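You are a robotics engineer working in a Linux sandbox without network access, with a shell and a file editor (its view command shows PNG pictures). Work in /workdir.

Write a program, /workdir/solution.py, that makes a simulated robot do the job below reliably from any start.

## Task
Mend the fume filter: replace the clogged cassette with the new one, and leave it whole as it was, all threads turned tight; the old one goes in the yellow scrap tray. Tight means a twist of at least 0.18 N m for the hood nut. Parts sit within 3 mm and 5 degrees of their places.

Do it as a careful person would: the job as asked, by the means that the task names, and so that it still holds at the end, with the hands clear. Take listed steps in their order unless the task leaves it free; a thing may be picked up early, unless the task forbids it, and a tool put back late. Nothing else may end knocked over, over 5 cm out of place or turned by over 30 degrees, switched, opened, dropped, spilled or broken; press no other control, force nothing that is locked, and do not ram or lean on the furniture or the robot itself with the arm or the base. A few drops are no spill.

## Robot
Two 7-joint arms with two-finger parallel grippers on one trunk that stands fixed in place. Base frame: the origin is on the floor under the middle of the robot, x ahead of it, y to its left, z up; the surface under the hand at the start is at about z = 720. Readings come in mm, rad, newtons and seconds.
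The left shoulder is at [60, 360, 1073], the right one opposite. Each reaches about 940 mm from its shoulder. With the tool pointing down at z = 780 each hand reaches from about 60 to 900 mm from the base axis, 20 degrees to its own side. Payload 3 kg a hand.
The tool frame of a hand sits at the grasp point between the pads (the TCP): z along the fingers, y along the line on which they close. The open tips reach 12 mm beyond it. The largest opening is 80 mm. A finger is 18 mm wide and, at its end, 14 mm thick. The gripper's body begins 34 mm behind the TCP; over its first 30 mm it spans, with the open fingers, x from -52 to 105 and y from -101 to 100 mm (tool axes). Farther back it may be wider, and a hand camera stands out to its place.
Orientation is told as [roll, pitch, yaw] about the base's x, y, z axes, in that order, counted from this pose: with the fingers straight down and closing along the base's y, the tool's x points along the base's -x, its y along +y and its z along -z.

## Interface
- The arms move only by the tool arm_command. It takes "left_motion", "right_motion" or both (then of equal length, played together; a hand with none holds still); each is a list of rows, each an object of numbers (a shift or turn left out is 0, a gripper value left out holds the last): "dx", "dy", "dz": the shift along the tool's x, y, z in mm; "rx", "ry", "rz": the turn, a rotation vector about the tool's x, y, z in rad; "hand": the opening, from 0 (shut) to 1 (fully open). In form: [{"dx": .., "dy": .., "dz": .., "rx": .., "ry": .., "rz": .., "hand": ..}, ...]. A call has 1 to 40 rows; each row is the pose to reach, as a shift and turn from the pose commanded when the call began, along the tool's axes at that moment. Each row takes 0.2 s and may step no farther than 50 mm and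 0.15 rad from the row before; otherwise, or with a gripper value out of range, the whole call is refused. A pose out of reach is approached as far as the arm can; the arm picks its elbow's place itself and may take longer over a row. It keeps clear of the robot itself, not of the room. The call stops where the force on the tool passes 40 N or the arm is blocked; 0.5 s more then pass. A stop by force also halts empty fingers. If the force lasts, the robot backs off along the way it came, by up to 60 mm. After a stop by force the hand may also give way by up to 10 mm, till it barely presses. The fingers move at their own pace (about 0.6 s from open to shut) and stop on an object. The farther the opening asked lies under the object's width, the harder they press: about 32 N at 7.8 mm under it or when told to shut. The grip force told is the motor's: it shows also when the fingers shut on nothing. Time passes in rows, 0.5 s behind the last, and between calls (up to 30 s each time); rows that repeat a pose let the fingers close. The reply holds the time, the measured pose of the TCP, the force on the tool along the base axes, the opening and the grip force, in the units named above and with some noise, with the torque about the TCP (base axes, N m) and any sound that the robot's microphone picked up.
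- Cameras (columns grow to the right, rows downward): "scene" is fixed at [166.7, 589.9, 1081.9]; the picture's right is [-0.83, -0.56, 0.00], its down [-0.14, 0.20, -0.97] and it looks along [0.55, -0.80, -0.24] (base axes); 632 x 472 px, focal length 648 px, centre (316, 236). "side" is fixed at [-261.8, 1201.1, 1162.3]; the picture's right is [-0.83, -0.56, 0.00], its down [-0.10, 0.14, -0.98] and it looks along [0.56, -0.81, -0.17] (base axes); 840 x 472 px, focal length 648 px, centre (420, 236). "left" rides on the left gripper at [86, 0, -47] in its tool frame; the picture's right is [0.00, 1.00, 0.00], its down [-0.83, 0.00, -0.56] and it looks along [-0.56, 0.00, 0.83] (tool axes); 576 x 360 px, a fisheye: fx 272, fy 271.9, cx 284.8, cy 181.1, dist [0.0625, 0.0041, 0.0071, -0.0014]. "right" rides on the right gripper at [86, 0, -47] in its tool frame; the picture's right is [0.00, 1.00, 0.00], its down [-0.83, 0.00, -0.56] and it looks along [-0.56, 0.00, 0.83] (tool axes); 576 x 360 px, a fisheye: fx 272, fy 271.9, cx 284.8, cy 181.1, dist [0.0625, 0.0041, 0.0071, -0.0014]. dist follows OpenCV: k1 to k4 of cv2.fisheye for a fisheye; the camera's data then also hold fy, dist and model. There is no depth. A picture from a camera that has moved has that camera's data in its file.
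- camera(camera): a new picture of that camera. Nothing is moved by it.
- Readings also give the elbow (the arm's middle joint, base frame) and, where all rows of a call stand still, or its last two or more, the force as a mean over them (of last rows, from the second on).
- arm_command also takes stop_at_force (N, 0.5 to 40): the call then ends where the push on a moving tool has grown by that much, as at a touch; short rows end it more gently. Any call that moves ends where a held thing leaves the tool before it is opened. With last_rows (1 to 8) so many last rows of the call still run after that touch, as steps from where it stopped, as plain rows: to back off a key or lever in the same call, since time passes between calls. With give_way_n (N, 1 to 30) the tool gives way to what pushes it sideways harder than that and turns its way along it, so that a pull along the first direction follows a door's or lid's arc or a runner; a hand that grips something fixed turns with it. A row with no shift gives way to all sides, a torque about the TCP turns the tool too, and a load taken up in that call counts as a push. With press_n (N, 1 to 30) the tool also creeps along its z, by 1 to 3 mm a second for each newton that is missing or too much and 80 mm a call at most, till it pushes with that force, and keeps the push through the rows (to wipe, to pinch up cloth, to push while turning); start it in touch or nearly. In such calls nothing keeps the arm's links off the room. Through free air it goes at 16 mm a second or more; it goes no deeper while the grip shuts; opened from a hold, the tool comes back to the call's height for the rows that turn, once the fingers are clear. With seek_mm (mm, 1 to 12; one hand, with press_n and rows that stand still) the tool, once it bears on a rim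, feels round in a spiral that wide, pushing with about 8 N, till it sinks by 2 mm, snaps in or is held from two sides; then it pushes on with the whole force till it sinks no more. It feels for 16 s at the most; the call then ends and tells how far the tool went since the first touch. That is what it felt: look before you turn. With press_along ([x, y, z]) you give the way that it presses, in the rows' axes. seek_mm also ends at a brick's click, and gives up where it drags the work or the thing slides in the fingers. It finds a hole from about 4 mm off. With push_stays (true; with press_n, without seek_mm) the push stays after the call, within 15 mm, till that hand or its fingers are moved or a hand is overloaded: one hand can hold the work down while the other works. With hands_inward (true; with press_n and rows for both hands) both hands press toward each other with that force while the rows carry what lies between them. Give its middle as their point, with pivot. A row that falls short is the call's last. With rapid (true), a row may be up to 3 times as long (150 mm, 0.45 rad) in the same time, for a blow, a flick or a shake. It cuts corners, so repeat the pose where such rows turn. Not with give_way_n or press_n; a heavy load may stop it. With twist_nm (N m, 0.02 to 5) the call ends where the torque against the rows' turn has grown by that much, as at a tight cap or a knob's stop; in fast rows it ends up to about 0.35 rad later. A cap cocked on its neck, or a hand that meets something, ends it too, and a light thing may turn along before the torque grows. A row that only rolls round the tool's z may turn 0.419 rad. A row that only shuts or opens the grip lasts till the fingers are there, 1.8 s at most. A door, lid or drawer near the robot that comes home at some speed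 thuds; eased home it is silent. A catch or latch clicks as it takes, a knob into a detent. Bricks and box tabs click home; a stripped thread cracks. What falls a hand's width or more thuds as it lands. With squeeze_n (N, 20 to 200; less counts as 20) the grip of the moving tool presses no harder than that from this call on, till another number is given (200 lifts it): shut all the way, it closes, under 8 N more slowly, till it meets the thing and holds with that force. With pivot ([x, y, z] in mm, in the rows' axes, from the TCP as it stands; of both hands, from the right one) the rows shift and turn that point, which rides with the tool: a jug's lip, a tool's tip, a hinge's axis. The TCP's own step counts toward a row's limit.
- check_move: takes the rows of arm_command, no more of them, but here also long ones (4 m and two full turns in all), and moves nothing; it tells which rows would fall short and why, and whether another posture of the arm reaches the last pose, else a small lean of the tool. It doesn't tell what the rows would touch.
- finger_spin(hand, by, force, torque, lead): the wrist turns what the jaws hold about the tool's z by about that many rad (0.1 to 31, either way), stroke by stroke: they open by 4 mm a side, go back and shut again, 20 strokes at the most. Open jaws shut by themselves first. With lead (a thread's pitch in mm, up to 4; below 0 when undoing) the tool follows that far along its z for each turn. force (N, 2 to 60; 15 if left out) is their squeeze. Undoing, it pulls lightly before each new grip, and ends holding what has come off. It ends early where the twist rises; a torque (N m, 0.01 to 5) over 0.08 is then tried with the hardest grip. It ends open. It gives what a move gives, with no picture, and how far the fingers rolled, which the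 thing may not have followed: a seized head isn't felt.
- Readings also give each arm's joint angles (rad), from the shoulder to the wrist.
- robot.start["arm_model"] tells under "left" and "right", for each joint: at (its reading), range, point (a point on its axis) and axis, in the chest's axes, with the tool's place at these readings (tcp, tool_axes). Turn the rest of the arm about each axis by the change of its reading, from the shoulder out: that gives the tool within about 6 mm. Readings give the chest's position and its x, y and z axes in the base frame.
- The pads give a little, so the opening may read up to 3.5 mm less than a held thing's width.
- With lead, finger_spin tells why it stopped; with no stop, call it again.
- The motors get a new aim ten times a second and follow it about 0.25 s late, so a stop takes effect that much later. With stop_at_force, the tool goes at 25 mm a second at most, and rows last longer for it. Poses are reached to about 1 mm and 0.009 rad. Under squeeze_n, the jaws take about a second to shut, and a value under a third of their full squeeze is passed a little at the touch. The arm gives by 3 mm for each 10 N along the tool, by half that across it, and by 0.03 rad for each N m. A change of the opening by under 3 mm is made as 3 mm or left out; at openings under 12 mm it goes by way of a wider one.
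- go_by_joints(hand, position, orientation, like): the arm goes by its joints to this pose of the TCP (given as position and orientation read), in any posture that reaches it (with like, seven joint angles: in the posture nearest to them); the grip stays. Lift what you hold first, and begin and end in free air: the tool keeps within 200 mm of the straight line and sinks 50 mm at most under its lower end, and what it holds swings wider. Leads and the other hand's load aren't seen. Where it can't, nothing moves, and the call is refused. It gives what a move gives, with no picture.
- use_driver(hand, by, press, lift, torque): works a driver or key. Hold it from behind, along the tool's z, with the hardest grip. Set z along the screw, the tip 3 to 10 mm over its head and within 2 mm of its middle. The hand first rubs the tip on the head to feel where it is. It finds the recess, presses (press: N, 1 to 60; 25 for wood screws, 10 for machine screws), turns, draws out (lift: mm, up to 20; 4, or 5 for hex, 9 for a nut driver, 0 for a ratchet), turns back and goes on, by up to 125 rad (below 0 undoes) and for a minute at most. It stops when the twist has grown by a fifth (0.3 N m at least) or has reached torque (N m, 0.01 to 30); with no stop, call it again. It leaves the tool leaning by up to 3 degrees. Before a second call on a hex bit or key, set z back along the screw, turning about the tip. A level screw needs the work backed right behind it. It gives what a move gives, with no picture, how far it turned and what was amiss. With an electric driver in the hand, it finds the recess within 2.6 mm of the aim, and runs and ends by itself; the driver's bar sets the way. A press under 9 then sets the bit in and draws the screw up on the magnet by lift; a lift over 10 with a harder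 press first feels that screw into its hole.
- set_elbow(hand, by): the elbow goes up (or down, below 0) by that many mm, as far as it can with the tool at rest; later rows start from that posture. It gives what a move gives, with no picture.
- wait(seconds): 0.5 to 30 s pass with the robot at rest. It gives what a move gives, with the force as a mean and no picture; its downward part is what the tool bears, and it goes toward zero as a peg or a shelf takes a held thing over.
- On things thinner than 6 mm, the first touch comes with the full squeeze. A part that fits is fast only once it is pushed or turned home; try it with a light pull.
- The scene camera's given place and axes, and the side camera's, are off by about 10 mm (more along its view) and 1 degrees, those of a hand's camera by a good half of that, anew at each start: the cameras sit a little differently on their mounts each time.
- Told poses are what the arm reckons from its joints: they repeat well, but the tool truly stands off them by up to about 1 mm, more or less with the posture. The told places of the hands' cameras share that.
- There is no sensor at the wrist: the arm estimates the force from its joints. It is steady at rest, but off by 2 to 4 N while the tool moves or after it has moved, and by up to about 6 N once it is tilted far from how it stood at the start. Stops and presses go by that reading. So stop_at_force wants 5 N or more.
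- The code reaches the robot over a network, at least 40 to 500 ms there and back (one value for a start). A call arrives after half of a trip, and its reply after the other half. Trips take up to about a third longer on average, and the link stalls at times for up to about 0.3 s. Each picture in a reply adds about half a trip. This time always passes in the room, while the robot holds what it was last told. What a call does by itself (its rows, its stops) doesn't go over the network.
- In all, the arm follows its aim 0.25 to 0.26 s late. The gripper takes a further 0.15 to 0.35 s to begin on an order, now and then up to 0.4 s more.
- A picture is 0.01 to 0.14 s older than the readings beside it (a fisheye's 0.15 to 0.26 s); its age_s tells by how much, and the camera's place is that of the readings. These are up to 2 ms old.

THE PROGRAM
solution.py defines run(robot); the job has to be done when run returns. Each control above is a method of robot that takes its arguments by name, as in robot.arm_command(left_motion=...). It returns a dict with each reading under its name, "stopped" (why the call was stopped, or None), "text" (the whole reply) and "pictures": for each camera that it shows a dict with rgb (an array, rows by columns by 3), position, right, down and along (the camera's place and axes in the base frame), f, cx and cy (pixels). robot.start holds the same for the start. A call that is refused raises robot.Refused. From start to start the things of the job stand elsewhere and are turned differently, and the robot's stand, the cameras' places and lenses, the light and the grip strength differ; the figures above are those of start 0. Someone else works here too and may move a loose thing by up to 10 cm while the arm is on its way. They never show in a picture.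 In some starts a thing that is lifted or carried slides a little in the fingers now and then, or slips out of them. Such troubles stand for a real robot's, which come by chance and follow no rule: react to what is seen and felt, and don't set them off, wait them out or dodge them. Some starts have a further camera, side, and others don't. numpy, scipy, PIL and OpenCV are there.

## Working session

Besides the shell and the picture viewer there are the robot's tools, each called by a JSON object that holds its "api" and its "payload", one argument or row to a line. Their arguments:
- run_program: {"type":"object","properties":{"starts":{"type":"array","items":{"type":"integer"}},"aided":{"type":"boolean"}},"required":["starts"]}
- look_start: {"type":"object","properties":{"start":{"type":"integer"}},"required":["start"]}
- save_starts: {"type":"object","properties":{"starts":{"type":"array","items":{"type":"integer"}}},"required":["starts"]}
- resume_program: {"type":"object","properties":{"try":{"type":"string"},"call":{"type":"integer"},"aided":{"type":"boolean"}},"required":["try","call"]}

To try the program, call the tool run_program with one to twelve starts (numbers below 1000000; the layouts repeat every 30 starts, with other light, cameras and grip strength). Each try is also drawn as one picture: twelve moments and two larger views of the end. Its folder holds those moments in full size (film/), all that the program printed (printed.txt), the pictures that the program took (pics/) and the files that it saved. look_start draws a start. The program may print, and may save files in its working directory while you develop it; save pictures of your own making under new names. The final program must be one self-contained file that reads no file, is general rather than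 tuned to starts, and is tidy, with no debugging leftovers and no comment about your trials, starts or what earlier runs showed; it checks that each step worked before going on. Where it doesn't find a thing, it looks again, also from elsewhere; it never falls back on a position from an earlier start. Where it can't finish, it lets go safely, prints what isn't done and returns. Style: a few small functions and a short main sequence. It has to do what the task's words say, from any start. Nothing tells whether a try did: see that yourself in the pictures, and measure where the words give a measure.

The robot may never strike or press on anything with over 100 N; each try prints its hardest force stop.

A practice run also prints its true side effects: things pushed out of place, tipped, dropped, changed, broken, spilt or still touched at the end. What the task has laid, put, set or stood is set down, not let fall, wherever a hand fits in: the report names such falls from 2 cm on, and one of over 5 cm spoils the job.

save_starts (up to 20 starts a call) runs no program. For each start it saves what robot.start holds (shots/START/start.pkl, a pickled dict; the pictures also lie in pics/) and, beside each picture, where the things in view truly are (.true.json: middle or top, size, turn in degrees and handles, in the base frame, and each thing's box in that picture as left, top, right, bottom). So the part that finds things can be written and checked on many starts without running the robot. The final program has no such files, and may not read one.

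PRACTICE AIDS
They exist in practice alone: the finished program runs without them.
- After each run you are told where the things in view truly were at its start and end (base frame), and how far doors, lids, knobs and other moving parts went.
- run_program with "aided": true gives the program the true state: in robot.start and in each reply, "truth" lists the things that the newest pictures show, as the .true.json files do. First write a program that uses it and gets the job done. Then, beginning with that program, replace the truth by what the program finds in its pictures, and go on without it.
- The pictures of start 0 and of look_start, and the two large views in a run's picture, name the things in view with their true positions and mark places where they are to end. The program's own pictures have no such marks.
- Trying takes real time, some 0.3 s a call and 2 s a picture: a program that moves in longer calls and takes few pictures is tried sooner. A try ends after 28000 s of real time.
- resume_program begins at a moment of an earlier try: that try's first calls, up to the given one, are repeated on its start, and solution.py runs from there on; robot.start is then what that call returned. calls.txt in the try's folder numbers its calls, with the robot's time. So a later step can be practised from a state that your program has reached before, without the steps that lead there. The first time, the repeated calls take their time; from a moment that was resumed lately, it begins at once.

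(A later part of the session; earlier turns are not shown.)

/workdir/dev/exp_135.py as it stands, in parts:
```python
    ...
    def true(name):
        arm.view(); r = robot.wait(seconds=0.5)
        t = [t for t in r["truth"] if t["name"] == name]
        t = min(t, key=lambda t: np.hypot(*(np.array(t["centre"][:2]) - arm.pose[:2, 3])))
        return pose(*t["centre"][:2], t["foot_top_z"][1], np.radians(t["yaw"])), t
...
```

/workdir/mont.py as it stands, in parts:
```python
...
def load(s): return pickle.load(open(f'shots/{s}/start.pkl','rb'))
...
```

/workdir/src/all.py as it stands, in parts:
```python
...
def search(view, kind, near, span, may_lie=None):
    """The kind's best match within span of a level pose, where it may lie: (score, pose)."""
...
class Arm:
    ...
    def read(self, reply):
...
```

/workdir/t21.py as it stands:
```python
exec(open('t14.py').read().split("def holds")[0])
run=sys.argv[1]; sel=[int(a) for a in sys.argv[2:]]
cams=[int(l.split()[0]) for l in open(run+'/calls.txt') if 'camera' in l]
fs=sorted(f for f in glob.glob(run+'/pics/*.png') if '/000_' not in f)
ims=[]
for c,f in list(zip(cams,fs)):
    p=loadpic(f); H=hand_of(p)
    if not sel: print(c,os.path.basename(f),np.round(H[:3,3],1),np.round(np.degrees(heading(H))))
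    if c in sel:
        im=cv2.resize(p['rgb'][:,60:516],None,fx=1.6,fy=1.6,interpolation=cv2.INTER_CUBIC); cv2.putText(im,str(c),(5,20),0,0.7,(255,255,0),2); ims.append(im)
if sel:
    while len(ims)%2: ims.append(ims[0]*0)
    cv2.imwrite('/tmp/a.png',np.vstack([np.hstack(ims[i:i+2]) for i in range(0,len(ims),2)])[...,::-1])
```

```bash
cd /workdir; python3 - <<'E'
import json,glob
for f in sorted(glob.glob('shots/0/pics/*.true.json'))[:4]:
    print(f)
    for t in json.load(open(f)) if isinstance(json.load(open(f)),list) else json.load(open(f)).get('things',[]):
        print('  ',{k:t[k] for k in t if k not in('box',)})
E
ls shots/0/pics; grep -h "has moved" runs/0*/log.txt | wc -l
```

```text
shots/0/pics/000_left.true.json
   {'name': 'carbon cassette', 'centre': [725.0, -30.0, 780.0], 'size': [151.0, 56.0, 20.0], 'yaw': -90.0, 'tilt': 0, 'foot_top_z': [770.0, 790.0]}
   {'name': 'new cassette', 'centre': [634.0, 123.0, 730.0], 'size': [151.0, 56.0, 20.0], 'yaw': -175.0, 'tilt': 0, 'foot_top_z': [720.0, 740.0]}
   {'name': 'fleece cassette', 'centre': [725.0, -30.0, 820.0], 'size': [151.0, 56.0, 20.0], 'yaw': -90.0, 'tilt': 0, 'foot_top_z': [810.0, 830.0]}
   {'name': 'inlet hood', 'centre': [725.0, -30.0, 847.0], 'size': [151.0, 56.0, 34.0], 'yaw': -90.0, 'tilt': 0, 'foot_top_z': [830.0, 864.0]}
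   {'name': 'hood nut', 'centre': [725.0, 36.0, 845.0], 'size': [26.0, 26.0, 15.0], 'yaw': -90.0, 'tilt': 0, 'foot_top_z': [838.0, 853.0]}
   {'name': 'hood nut', 'centre': [725.0, -96.0, 845.0], 'size': [26.0, 26.0, 15.0], 'yaw': -90.0, 'tilt': 0, 'foot_top_z': [838.0, 853.0]}
   {'name': 'clogged cassette', 'centre': [725.0, -30.0, 800.0], 'size': [151.0, 56.0, 20.0], 'yaw': -90.0, 'tilt': 0, 'foot_top_z': [790.0, 810.0]}
   {'name': 'yellow scrap tray', 'top': [700.0, -266.0, 724.0], 'size': [180.0, 90.0], 'yaw': -88.0}
   {'name': 'whale rib', 'centre': [625.0, 394.0, 770.0], 'size': [4.0, 62.0, 83.0], 'yaw': -90.0, 'tilt': 0, 'foot_top_z': [728.0, 811.0]}
   {'name': 'whale rib', 'centre': [624.0, 358.0, 750.0], 'size': [4.0, 35.0, 44.0], 'yaw': -90.0, 'tilt': 2, 'foot_top_z': [727.0, 772.0]}
   {'name': 'whale rib', 'centre': [625.0, 430.0, 757.0], 'size': [4.0, 44.0, 58.0], 'yaw': -90.0, 'tilt': 0, 'foot_top_z': [728.0, 786.0]}
   {'name': 'yellow scrap tray', 'centre': [700.0, -266.0, 732.0], 'size': [190.0, 100.0, 25.0], 'yaw': -88.0, 'tilt': 0, 'foot_top_z': [720.0, 745.0]}
   {'name': 'rib comb', 'centre': [625.0, 430.0, 729.0], 'size': [190.0, 50.0, 18.0], 'yaw': -90.0, 'tilt': 0, 'foot_top_z': [720.0, 738.0]}
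   {'name': 'whale rib', 'centre': [625.0, 466.0, 743.0], 'size': [4.0, 26.0, 30.0], 'yaw': -90.0, 'tilt': 0, 'foot_top_z': [728.0, 758.0]}
   {'name': 'leaflet', 'centre': [911.0, 250.0, 853.0], 'size': [420.0, 193.0, 265.0], 'yaw': 90.0, 'tilt': 0, 'foot_top_z': [720.0, 985.0]}
   {'name': 'whale rib', 'centre': [625.0, 502.0, 766.0], 'size': [4.0, 56.0, 75.0], 'yaw': -90.0, 'tilt': 0, 'foot_top_z': [728.0, 803.0]}
shots/0/pics/000_right.true.json
   {'name': 'carbon cassette', 'centre': [725.0, -30.0, 780.0], 'size': [151.0, 56.0, 20.0], 'yaw': -90.0, 'tilt': 0, 'foot_top_z': [770.0, 790.0]}
   {'name': 'new cassette', 'centre': [634.0, 123.0, 730.0], 'size': [151.0, 56.0, 20.0], 'yaw': -175.0, 'tilt': 0, 'foot_top_z': [720.0, 740.0]}
   {'name': 'fleece cassette', 'centre': [725.0, -30.0, 820.0], 'size': [151.0, 56.0, 20.0], 'yaw': -90.0, 'tilt': 0, 'foot_top_z': [810.0, 830.0]}
   {'name': 'inlet hood', 'centre': [725.0, -30.0, 847.0], 'size': [151.0, 56.0, 34.0], 'yaw': -90.0, 'tilt': 0, 'foot_top_z': [830.0, 864.0]}
   {'name': 'hood nut', 'centre': [725.0, 36.0, 845.0], 'size': [26.0, 26.0, 15.0], 'yaw': -90.0, 'tilt': 0, 'foot_top_z': [838.0, 853.0]}
   {'name': 'hood nut', 'centre': [725.0, -96.0, 845.0], 'size': [26.0, 26.0, 15.0], 'yaw': -90.0, 'tilt': 0, 'foot_top_z': [838.0, 853.0]}
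   {'name': 'clogged cassette', 'centre': [725.0, -30.0, 800.0], 'size': [151.0, 56.0, 20.0], 'yaw': -90.0, 'tilt': 0, 'foot_top_z': [790.0, 810.0]}
   {'name': 'yellow scrap tray', 'top': [700.0, -266.0, 724.0], 'size': [180.0, 90.0], 'yaw': -88.0}
   {'name': 'whale rib', 'centre': [625.0, 394.0, 770.0], 'size': [4.0, 62.0, 83.0], 'yaw': -90.0, 'tilt': 0, 'foot_top_z': [728.0, 811.0]}
   {'name': 'whale rib', 'centre': [624.0, 358.0, 750.0], 'size': [4.0, 35.0, 44.0], 'yaw': -90.0, 'tilt': 2, 'foot_top_z': [727.0, 772.0]}
   {'name': 'whale rib', 'centre': [625.0, 430.0, 757.0], 'size': [4.0, 44.0, 58.0], 'yaw': -90.0, 'tilt': 0, 'foot_top_z': [728.0, 786.0]}
   {'name': 'yellow scrap tray', 'centre': [700.0, -266.0, 732.0], 'size': [190.0, 100.0, 25.0], 'yaw': -88.0, 'tilt': 0, 'foot_top_z': [720.0, 745.0]}
   {'name': 'rib comb', 'centre': [625.0, 430.0, 729.0], 'size': [190.0, 50.0, 18.0], 'yaw': -90.0, 'tilt': 0, 'foot_top_z': [720.0, 738.0]}
   {'name': 'whale rib', 'centre': [625.0, 466.0, 743.0], 'size': [4.0, 26.0, 30.0], 'yaw': -90.0, 'tilt': 0, 'foot_top_z': [728.0, 758.0]}
   {'name': 'leaflet', 'centre': [911.0, 250.0, 853.0], 'size': [420.0, 193.0, 265.0], 'yaw': 90.0, 'tilt': 0, 'foot_top_z': [720.0, 985.0]}
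   {'name': 'whale rib', 'centre': [625.0, 502.0, 766.0], 'size': [4.0, 56.0, 75.0], 'yaw': -90.0, 'tilt': 0, 'foot_top_z': [728.0, 803.0]}
shots/0/pics/000_scene.true.json
   {'name': 'carbon cassette', 'centre': [725.0, -30.0, 780.0], 'size': [151.0, 56.0, 20.0], 'yaw': -90.0, 'tilt': 0, 'foot_top_z': [770.0, 790.0]}
   {'name': 'new cassette', 'centre': [634.0, 123.0, 730.0], 'size': [151.0, 56.0, 20.0], 'yaw': -175.0, 'tilt': 0, 'foot_top_z': [720.0, 740.0]}
   {'name': 'fleece cassette', 'centre': [725.0, -30.0, 820.0], 'size': [151.0, 56.0, 20.0], 'yaw': -90.0, 'tilt': 0, 'foot_top_z': [810.0, 830.0]}
   {'name': 'inlet hood', 'centre': [725.0, -30.0, 847.0], 'size': [151.0, 56.0, 34.0], 'yaw': -90.0, 'tilt': 0, 'foot_top_z': [830.0, 864.0]}
   {'name': 'hood nut', 'centre': [725.0, 36.0, 845.0], 'size': [26.0, 26.0, 15.0], 'yaw': -90.0, 'tilt': 0, 'foot_top_z': [838.0, 853.0]}
   {'name': 'hood nut', 'centre': [725.0, -96.0, 845.0], 'size': [26.0, 26.0, 15.0], 'yaw': -90.0, 'tilt': 0, 'foot_top_z': [838.0, 853.0]}
   {'name': 'clogged cassette', 'centre': [725.0, -30.0, 800.0], 'size': [151.0, 56.0, 20.0], 'yaw': -90.0, 'tilt': 0, 'foot_top_z': [790.0, 810.0]}
   {'name': 'yellow scrap tray', 'top': [700.0, -266.0, 724.0], 'size': [180.0, 90.0], 'yaw': -88.0}
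   {'name': 'whale rib', 'centre': [625.0, 394.0, 770.0], 'size': [4.0, 62.0, 83.0], 'yaw': -90.0, 'tilt': 0, 'foot_top_z': [728.0, 811.0]}
   {'name': 'whale rib', 'centre': [624.0, 358.0, 750.0], 'size': [4.0, 35.0, 44.0], 'yaw': -90.0, 'tilt': 2, 'foot_top_z': [727.0, 772.0]}
   {'name': 'whale rib', 'centre': [625.0, 430.0, 757.0], 'size': [4.0, 44.0, 58.0], 'yaw': -90.0, 'tilt': 0, 'foot_top_z': [728.0, 786.0]}
   {'name': 'yellow scrap tray', 'centre': [700.0, -266.0, 732.0], 'size': [190.0, 100.0, 25.0], 'yaw': -88.0, 'tilt': 0, 'foot_top_z': [720.0, 745.0]}
   {'name': 'rib comb', 'centre': [625.0, 430.0, 729.0], 'size': [190.0, 50.0, 18.0], 'yaw': -90.0, 'tilt': 0, 'foot_top_z': [720.0, 738.0]}
   {'name': 'whale rib', 'centre': [625.0, 466.0, 743.0], 'size': [4.0, 26.0, 30.0], 'yaw': -90.0, 'tilt': 0, 'foot_top_z': [728.0, 758.0]}
   {'name': 'leaflet', 'centre': [911.0, 250.0, 853.0], 'size': [420.0, 193.0, 265.0], 'yaw': 90.0, 'tilt': 0, 'foot_top_z': [720.0, 985.0]}
   {'name': 'whale rib', 'centre': [625.0, 502.0, 766.0], 'size': [4.0, 56.0, 75.0], 'yaw': -90.0, 'tilt': 0, 'foot_top_z': [728.0, 803.0]}
shots/0/pics/000_side.true.json
   {'name': 'carbon cassette', 'centre': [725.0, -30.0, 780.0], 'size': [151.0, 56.0, 20.0], 'yaw': -90.0, 'tilt': 0, 'foot_top_z': [770.0, 790.0]}
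   {'name': 'new cassette', 'centre': [634.0, 123.0, 730.0], 'size': [151.0, 56.0, 20.0], 'yaw': -175.0, 'tilt': 0, 'foot_top_z': [720.0, 740.0]}
   {'name': 'fleece cassette', 'centre': [725.0, -30.0, 820.0], 'size': [151.0, 56.0, 20.0], 'yaw': -90.0, 'tilt': 0, 'foot_top_z': [810.0, 830.0]}
   {'name': 'inlet hood', 'centre': [725.0, -30.0, 847.0], 'size': [151.0, 56.0, 34.0], 'yaw': -90.0, 'tilt': 0, 'foot_top_z': [830.0, 864.0]}
   {'name': 'hood nut', 'centre': [725.0, 36.0, 845.0], 'size': [26.0, 26.0, 15.0], 'yaw': -90.0, 'tilt': 0, 'foot_top_z': [838.0, 853.0]}
   {'name': 'hood nut', 'centre': [725.0, -96.0, 845.0], 'size': [26.0, 26.0, 15.0], 'yaw': -90.0, 'tilt': 0, 'foot_top_z': [838.0, 853.0]}
   {'name': 'clogged cassette', 'centre': [725.0, -30.0, 800.0], 'size': [151.0, 56.0, 20.0], 'yaw': -90.0, 'tilt': 0, 'foot_top_z': [790.0, 810.0]}
   {'name': 'yellow scrap tray', 'top': [700.0, -266.0, 724.0], 'size': [180.0, 90.0], 'yaw': -88.0}
   {'name': 'whale rib', 'centre': [625.0, 394.0, 770.0], 'size': [4.0, 62.0, 83.0], 'yaw': -90.0, 'tilt': 0, 'foot_top_z': [728.0, 811.0]}
   {'name': 'whale rib', 'centre': [624.0, 358.0, 750.0], 'size': [4.0, 35.0, 44.0], 'yaw': -90.0, 'tilt': 2, 'foot_top_z': [727.0, 772.0]}
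   {'name': 'whale rib', 'centre': [625.0, 430.0, 757.0], 'size': [4.0, 44.0, 58.0], 'yaw': -90.0, 'tilt': 0, 'foot_top_z': [728.0, 786.0]}
   {'name': 'yellow scrap tray', 'centre': [700.0, -266.0, 732.0], 'size': [190.0, 100.0, 25.0], 'yaw': -88.0, 'tilt': 0, 'foot_top_z': [720.0, 745.0]}
   {'name': 'rib comb', 'centre': [625.0, 430.0, 729.0], 'size': [190.0, 50.0, 18.0], 'yaw': -90.0, 'tilt': 0, 'foot_top_z': [720.0, 738.0]}
   {'name': 'whale rib', 'centre': [625.0, 466.0, 743.0], 'size': [4.0, 26.0, 30.0], 'yaw': -90.0, 'tilt': 0, 'foot_top_z': [728.0, 758.0]}
   {'name': 'leaflet', 'centre': [911.0, 250.0, 853.0], 'size': [420.0, 193.0, 265.0], 'yaw': 90.0, 'tilt': 0, 'foot_top_z': [720.0, 985.0]}
   {'name': 'whale rib', 'centre': [625.0, 502.0, 766.0], 'size': [4.0, 56.0, 75.0], 'yaw': -90.0, 'tilt': 0, 'foot_top_z': [728.0, 803.0]}
000_left.json
000_left.png
000_left.true.json
000_right.json
000_right.png
000_right.true.json
000_scene.json
000_scene.png
000_scene.true.json
000_side.json
000_side.png
000_side.true.json
21
```

View /workdir/start0/pics/000_side.png

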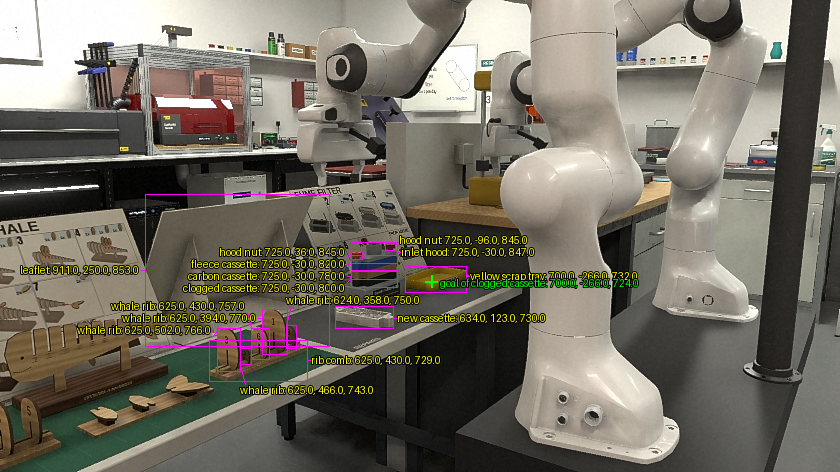

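```bash
cd /workdir; python3 - <<'E'
import re,glob,numpy as np
seen=set()
for f in sorted(glob.glob('runs/0*/log.txt')):
    L=open(f).read().splitlines(); last={}; filt=None
    for i,l in enumerate(L):
        m=re.search(r'mount .* filter \[(\S+) (\S+) ',l)
        if m: filt=np.array([float(m[1]),float(m[2])])
        m=re.search(r'locate (.+?) \[(\S+) (\S+) (\S+)\]\[\S+ \S+ (\S+)\]',l)
        if m:
            p=np.array([float(m[2]),float(m[3]),float(m[4])])
            if i+1<len(L) and 'has moved' in L[i+1] and filt is not None:
                q=last.get(m[1],[]); q=min(q,key=lambda a:np.linalg.norm(a-p)) if q else None
                loc=lambda a:(round(a[1]-filt[1]),round(filt[0]-a[0]))
                print(f.split('/')[1],m[1],'from',q is not None and loc(q),'to',loc(p),'z',p[2], q is not None and round(np.linalg.norm((p-q)[:2])))
            if p[2]<750: last.setdefault(m[1],[]).append(p)
E
grep -l "moved" runs/0*/*.txt | head -0; ls runs/037_start210
```

```text
016_start6 hood nut from (10, 105) to (74, 76) z 735.0 70
016_start8 fleece cassette from (220, 76) to (225, 135) z 740.0 59
018_start52 inlet hood from (194, 109) to (167, 99) z 728.0 28
018_start52 inlet hood from (167, 99) to (167, 107) z 728.0 8
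018_start52 inlet hood from (167, 107) to (166, 109) z 728.0 2
018_start52 inlet hood from (167, 99) to (171, 97) z 728.0 4
018_start52 inlet hood from (167, 107) to (168, 104) z 728.0 3
020_start53 inlet hood from (-119, 134) to (-137, 159) z 728.0 31
020_start54 inlet hood from (0, 155) to (81, 123) z 728.0 87
028_start135 new cassette from (211, 97) to (142, 140) z 740.0 81
028_start136 inlet hood from (-269, 175) to (-240, 185) z 728.0 31
029_start150 new cassette from (154, 90) to (189, 134) z 740.0 56
029_start150 inlet hood from (-124, 69) to (-116, 84) z 728.0 17
029_start150 inlet hood from (-116, 84) to (-50, 198) z 728.0 132
029_start150 inlet hood from (-50, 198) to (-46, 169) z 728.0 29
029_start150 hood nut from (-236, 4) to (-97, -102) z 735.0 175
029_start150 hood nut from (-97, -102) to (-35, -47) z 735.0 83
029_start157 hood nut from (-36, -46) to (-36, -46) z 735.0 1
029_start157 hood nut from (-36, -46) to (-35, -46) z 735.0 1
029_start157 hood nut from (-36, -46) to (-36, -45) z 735.0 0
037_start210 hood nut from (22, 106) to (-28, 70) z 735.0 62
calls.txt
film
film.png
log.txt
pics
printed.txt
solution.py
```

{"api": "run_program", "payload": {
  "starts": [210,204,201],
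  "aided": true
}}

```text
start 210: the program ran to its end; ended at 1448 s after 367 calls; force stops 0; side effects: none; picture: runs/042_start210/film.png
truly, at the start (base frame, mm): carbon cassette middle [725.0, -30.0, 780.0], turned -90.0 degrees; new cassette middle [634.0, 123.0, 730.0], turned -175.0 degrees; fleece cassette middle [725.0, -30.0, 820.0], turned -90.0 degrees; inlet hood middle [725.0, -30.0, 847.0], turned -90.0 degrees; hood nut middle [725.0, 36.0, 845.0], turned -90.0 degrees; hood nut middle [725.0, -96.0, 845.0], turned -90.0 degrees; clogged cassette middle [725.0, -30.0, 800.0], turned -90.0 degrees; yellow scrap tray top [700.0, -266.0, 724.0], turned -88.0 degrees; whale rib middle [625.0, 394.0, 770.0], turned -90.0 degrees; whale rib middle [624.0, 358.0, 750.0], turned -90.0 degrees; whale rib middle [625.0, 430.0, 757.0], turned -90.0 degrees; yellow scrap tray middle [700.0, -266.0, 732.0], turned -88.0 degrees; rib comb middle [625.0, 430.0, 729.0], turned -90.0 degrees; whale rib middle [625.0, 466.0, 743.0], turned -90.0 degrees; whale rib middle [625.0, 502.0, 766.0], turned -90.0 degrees; leaflet middle [911.0, 250.0, 853.0], turned 90.0 degrees
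truly, at the end (base frame, mm): carbon cassette middle [725.0, -30.0, 780.0], turned -90.0 degrees; new cassette middle [724.0, -31.0, 800.0], turned 90.0 degrees; fleece cassette middle [725.0, -29.0, 820.0], turned -90.0 degrees; inlet hood middle [724.0, -30.0, 847.0], turned -90.0 degrees; hood nut middle [725.0, 36.0, 845.0], turned -138.0 degrees; hood nut middle [725.0, -96.0, 845.0], turned -135.0 degrees; clogged cassette middle [699.0, -266.0, 734.0], turned -88.0 degrees; yellow scrap tray top [700.0, -266.0, 724.0], turned -88.0 degrees; whale rib middle [625.0, 394.0, 770.0], turned -90.0 degrees; whale rib middle [624.0, 358.0, 750.0], turned -90.0 degrees; whale rib middle [625.0, 430.0, 757.0], turned -90.0 degrees; whale rib middle [625.0, 502.0, 766.0], turned -90.0 degrees; whale rib middle [625.0, 466.0, 743.0], turned -90.0 degrees

start 204: the program ran to its end; ended at 612 s after 113 calls; force stops 0; side effects: none; picture: runs/042_start204/film.png
truly, at the start (base frame, mm): carbon cassette middle [775.0, 20.0, 780.0], turned -90.0 degrees; new cassette middle [717.0, 205.0, 730.0], turned 77.0 degrees; fleece cassette middle [775.0, 20.0, 820.0], turned -90.0 degrees; inlet hood middle [775.0, 20.0, 847.0], turned -90.0 degrees; hood nut middle [775.0, 86.0, 845.0], turned -90.0 degrees; hood nut middle [775.0, -46.0, 845.0], turned -90.0 degrees; clogged cassette middle [775.0, 20.0, 800.0], turned -90.0 degrees; yellow scrap tray top [661.0, -206.0, 724.0], turned -117.0 degrees; yellow scrap tray middle [661.0, -206.0, 732.0], turned -117.0 degrees; vacuum former sheet frame middle [705.0, -680.0, 1023.0], slid to 190.0 (shut 0.0, open 190.0); whale rib middle [674.0, 408.0, 750.0], turned -90.0 degrees
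truly, at the end (base frame, mm): carbon cassette middle [775.0, 20.0, 780.0], turned -90.0 degrees; new cassette middle [717.0, 205.0, 730.0], turned 77.0 degrees; fleece cassette middle [775.0, 20.0, 820.0], turned -90.0 degrees; inlet hood middle [775.0, 20.0, 847.0], turned -90.0 degrees; hood nut middle [680.0, -39.0, 727.0], turned -30.0 degrees; hood nut middle [739.0, -371.0, 726.0], turned 99.0 degrees; clogged cassette middle [775.0, 20.0, 800.0], turned -90.0 degrees; yellow scrap tray top [661.0, -206.0, 724.0], turned -117.0 degrees
truly, parts that move: vacuum former sheet frame slides from 0 (shut) to 190 (open) mm: 190 at the start, 190 to 190 on the way, 190 at the end
Trying again: the hood nut slipped out of the fingers.
Stopped: the hood nut is nowhere to be seen. Not done: park the hood nut, park the inlet hood, park the fleece cassette, scrap the clogged cassette, refit the new cassette, refit the fleece cassette, refit the inlet hood, refit the hood nut, refit the hood nut, run down the hood nut, run down the hood nut, tighten the hood nut, tighten the hood nut, tighten the hood nut, tighten the hood nut.

start 201: the program ran to its end; ended at 1552 s after 392 calls; force stops 0; side effects: none; picture: runs/042_start201/film.png
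truly, at the start (base frame, mm): carbon cassette middle [825.0, 170.0, 780.0], turned -90.0 degrees; new cassette middle [811.0, 479.0, 730.0], turned -87.0 degrees; fleece cassette middle [825.0, 170.0, 820.0], turned -90.0 degrees; inlet hood middle [825.0, 170.0, 847.0], turned -90.0 degrees; hood nut middle [825.0, 236.0, 845.0], turned -90.0 degrees; hood nut middle [825.0, 104.0, 845.0], turned -90.0 degrees; clogged cassette middle [825.0, 170.0, 800.0], turned -90.0 degrees; yellow scrap tray top [723.0, -84.0, 724.0], turned -102.0 degrees; yellow scrap tray middle [723.0, -84.0, 732.0], turned -102.0 degrees; vacuum former sheet frame middle [755.0, -530.0, 1023.0], slid to 190.0 (shut 0.0, open 190.0); whale rib middle [725.0, 594.0, 770.0], turned -90.0 degrees; whale rib middle [724.0, 558.0, 750.0], turned -90.0 degrees
truly, at the end (base frame, mm): carbon cassette middle [824.0, 170.0, 780.0], turned -90.0 degrees; new cassette middle [825.0, 169.0, 800.0], turned 90.0 degrees; fleece cassette middle [825.0, 170.0, 820.0], turned -91.0 degrees; inlet hood middle [825.0, 170.0, 847.0], turned -90.0 degrees; hood nut middle [825.0, 236.0, 845.0], turned -131.0 degrees; hood nut middle [825.0, 104.0, 845.0], turned -140.0 degrees; clogged cassette middle [723.0, -73.0, 734.0], turned -101.0 degrees; yellow scrap tray top [723.0, -83.0, 724.0], turned -102.0 degrees; vacuum former sheet frame middle [755.0, -530.0, 1023.0], slid to 190.0 (shut 0.0, open 190.0)
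truly, parts that move: vacuum former sheet frame slides from 0 (shut) to 190 (open) mm: 190 at the start, 190 to 190 on the way, 190 at the end
Trying again: the inlet hood has moved.
Trying again: the fingertips missed the inlet hood.
```

```bash
cd /workdir; cut -c1-200 runs/042_start204/log.txt; python3 t21.py runs/042_start204 | tail -12; grep -n "way_out\|carry\|!!\|moved" runs/042_start210/log.txt | cut -c1-200
```

```text
   1.3 #2    search z 865 span 450 -> 0.51
  46.0 #21 mount 12 12 [7.29 -5.85 1.43 -0.36 -0.07 0.06] filter [775.9 20.6 720.0][0.0 0.0 89.9]
  48.6 #23   locate scrap tray [662.1 -204.6 745.0][0.0 0.0 63.0] est-true [1.1 1.4 0.5] dyaw -0.0 tilt 0
  60.9 #25   go short [747.7 13.6 925.0][0.0 0.0 45.0] [746.3 13.8 922.6][0.7 0.2 44.9]
  89.9 #42 mount 12 12 [-5.17 -0.23 9.40 0.39 0.38 0.01] filter [775.8 21.6 720.0][0.0 0.0 89.7]
  92.5 #44    search z 810 span 450 -> 0.16
  92.5 #44    search z 866 span 450 -> 0.19
  92.5 #44   locate new cassette [718.8 206.2 740.0][0.0 0.0 76.4] est-true [1.8 1.2 0.0] dyaw -0.6 tilt 0
  92.5 #44 ===== park hood nut
  92.5 #44 carry left grip [0.0 0.0 2.0][0.0 0.0 -150.0] goal [680.5 -38.0 735.0][0.0 0.0 149.7] ease 10.0 set_down
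 107.8 #48    search z 735 span 130 -> 0.25
 107.8 #48   locate hood nut [775.9 88.0 853.0][0.0 0.0 89.7] est-true [0.9 2.0 0.5] dyaw -0.3 tilt 0
 113.9 #51   lower False off [0.0 -0.9 -0.3] F[1.1 2.4 1.8] M[-0.13 0.08 0.25] w 49.0 
 117.3 #53   move {'stop_at_force': 6} True [775.2 86.9 854.6][0.0 -0.3 -59.9] F[-1.3 1.3 1.4] M[-0.21 0.55 0.16] w 24.8
 192.3 #54   spin -31 rolled -15.027 7  [775.1 86.7 857.6][-0.4 -0.8 80.4] [(50, 848), (-90, 845)] 
 195.8 #56   move {'stop_at_force': 6} True [775.1 86.7 857.6][-0.4 -0.8 80.4] F[0.2 -0.5 0.6] M[0.14 -0.14 0.08] w 24.8
 272.6 #57   spin -31 rolled -15.882 6  [775.2 86.6 860.2][0.0 -0.8 91.2] [(-119, 850), (-90, 845)] 
 276.0 #59   move {'stop_at_force': 6} True [775.2 86.6 860.1][0.0 -0.8 91.2] F[-1.3 1.1 0.7] M[0.03 -0.20 0.03] w 24.8
 321.5 #60   spin -31 rolled -9.425 4 it has come off its thread and is still  [775.3 86.9 866.9][0.5 -0.5 91.1] [(61, 856), (-90, 845)] 
 323.2 #61   taken F[0.5 1.1 -1.0] M[-0.05 0.00 -0.06] w 24.8 est-true [0.3 1.1 0.5] dyaw 0.1 tilt 1
 334.5 #65    refine 0.63 [-0.7 0.8 0.2 -0.0 -0.0 0.0]
 336.6 #66   hold_over slide 1.2 hold [-0.0 -0.0 -2.0][0.0 0.0 150.0] est-true [0.2 0.2 0.7] dyaw -0.2 tilt 1
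 339.9 #67   lower True off [0.9 0.0 10.9] F[-0.9 0.7 1.6] M[-0.07 -0.21 0.10] w 24.8 est-true [0.4 1.0 0.4] dyaw -0.2 tilt 1
 344.7 #71    search z 853 span 130 -> 0.00
 344.7 #71    search z 861 span 130 -> 0.00
 344.7 #71   locate hood nut [681.4 -37.1 735.0][0.0 0.0 149.8] est-true [1.4 1.9 0.5] dyaw -0.2 tilt 0
 344.7 #71 ===== park hood nut
 344.7 #71 carry right grip [0.0 0.0 2.0][0.0 0.0 -30.0] goal [779.9 -178.4 735.0][0.0 0.0 29.7] ease 10.0 set_down
 360.7 #77    search z 735 span 130 -> 0.30
 360.7 #77   locate hood nut [775.9 -45.5 853.0][0.0 0.0 89.7] est-true [0.9 0.5 0.5] dyaw -0.3 tilt 0
 366.7 #80   lower False off [-0.1 0.0 -0.2] F[0.1 0.4 1.3] M[0.20 0.02 -0.08] w 49.0 
 370.5 #82   move {'stop_at_force': 6} True [775.4 -45.2 855.0][-0.2 -0.2 59.9] F[2.9 3.2 1.1] M[0.08 -0.09 -0.11] w 24.8
 437.3 #83   spin -31 rolled -15.533 6  [775.0 -46.0 858.3][-0.6 0.9 -129.5] [(-30, 727), (80, 848)] 
 440.7 #85   move {'stop_at_force': 6} True [775.0 -46.0 858.3][-0.5 0.9 -129.5] F[-1.4 0.5 -0.1] M[-0.01 -0.09 -0.02] w 24.8
 502.7 #86   spin -31 rolled -12.392 5  [775.0 -45.9 860.5][-0.7 -0.1 -139.0] [(-30, 727), (71, 850)] 
 506.2 #88   move {'stop_at_force': 6} True [775.0 -45.9 860.5][-0.7 -0.1 -139.0] F[-0.6 -1.0 -0.7] M[0.16 0.06 0.01] w 24.8
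 565.9 #89   spin -31 rolled -12.566 5 it has come off its thread and is still  [774.6 -45.8 866.9][-0.1 -0.5 -139.0] [(-30, 727), (70, 856)] 
 567.6 #90   taken F[1.0 0.2 -1.5] M[0.11 0.21 -0.06] w 24.8 est-true [-0.7 0.1 1.5] dyaw 1.0 tilt 1
 573.2 #91 STOP stopped in row 23 (right hand): the held thing left the tool; the commanded pose is now the measured one
 573.2 #91 SOUND ['heard: thud']
 573.2 #91 !! Mishap the hood nut slipped out of the fingers in move
 573.2 #91 --- recover hood nut
 576.8 #94    search z 735 span 130 -> 0.02
 581.9 #97    search z 735 span 450 -> 0.23
 587.3 #100    search z 735 span 450 -> 0.28
 593.1 #103    search z 735 span 450 -> 0.25
 597.9 #106    search z 735 span 450 -> 0.22
 602.2 #109    search z 735 span 450 -> 0.23
 602.2 #109 !! Stuck the hood nut is nowhere to be seen in locate
 612.3 #113 END last goal [380.0 350.0 1100.0][0.0 0.0 0.0]
42 054_left.png [ 656.9   21.2 1040.1] 0.0
44 056_left.png [ 656.9   21.2 1040.1] 0.0
48 061_left.png [776.4  88.3 909. ] -60.0
65 083_left.png [680.9 -37.5 776.6] -1.0
71 090_left.png [681.6 -37.2 793.1] -0.0
77 097_right.png [776.4 -43.2 908.5] 60.0
94 117_right.png [ 779.9 -136.5  899.9] 68.0
97 120_right.png [ 766.6 -107.7 1070.7] 0.0
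100 123_right.png [ 646.3 -196.7 1070.1] 0.0
103 126_right.png [ 647.3   20.5 1070.9] -0.0
106 130_right.png [ 651.3   67.5 1115.1] -0.0
109 133_right.png [ 570.8  163.7 1105.6] -0.0
9:  75.0 #44 carry left grip [0.0 0.0 2.0][0.0 0.0 -150.0] goal [628.8 -8.5 735.0][0.0 0.0 150.1] ease 10.0 set_down
27: 308.4 #71 carry right grip [0.0 0.0 2.0][0.0 0.0 -30.0] goal [578.7 31.4 735.0][0.0 0.0 60.1] ease 9.0 set_down
43: 544.4 #101 carry right grip [0.0 0.0 15.0][0.0 0.0 0.0] goal [589.4 -278.5 728.0][0.0 0.0 90.1] ease 10.0 set_down
55: 579.1 #121 carry right grip [-4.0 0.0 -1.0][0.0 0.0 0.0] goal [599.0 -108.5 740.0][0.0 0.0 0.1] ease 10.0 set_down
68: 623.8 #146 carry right grip [-4.0 0.0 -1.0][0.0 0.0 0.0] goal [699.0 -264.4 744.0][0.0 0.0 91.9] ease 10.0 put_in_tray
81: 664.4 #168 carry left grip [-12.0 0.0 -1.0][0.0 0.0 0.0] goal [723.9 -29.9 810.0][0.0 0.0 -89.8] ease 10.0 put_on_rods
92: 712.7 #191 carry right grip [-4.0 0.0 -1.0][0.0 0.0 0.0] goal [723.9 -28.3 830.0][0.0 0.0 90.1] ease 10.0 put_on_rods
103: 756.7 #213 carry right grip [0.0 0.0 15.0][0.0 0.0 0.0] goal [723.9 -28.3 838.0][0.0 0.0 90.1] ease 10.0 put_on_rods
113: 792.8 #234 carry right grip [0.0 0.0 2.0][0.0 0.0 -30.0] goal [724.0 -94.3 853.0][0.0 0.0 90.1] ease 10.0 start_thread
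124: 833.0 #255 carry left grip [0.0 0.0 2.0][0.0 0.0 -150.0] goal [723.6 36.1 853.0][0.0 0.0 90.2] ease 10.0 start_thread
```

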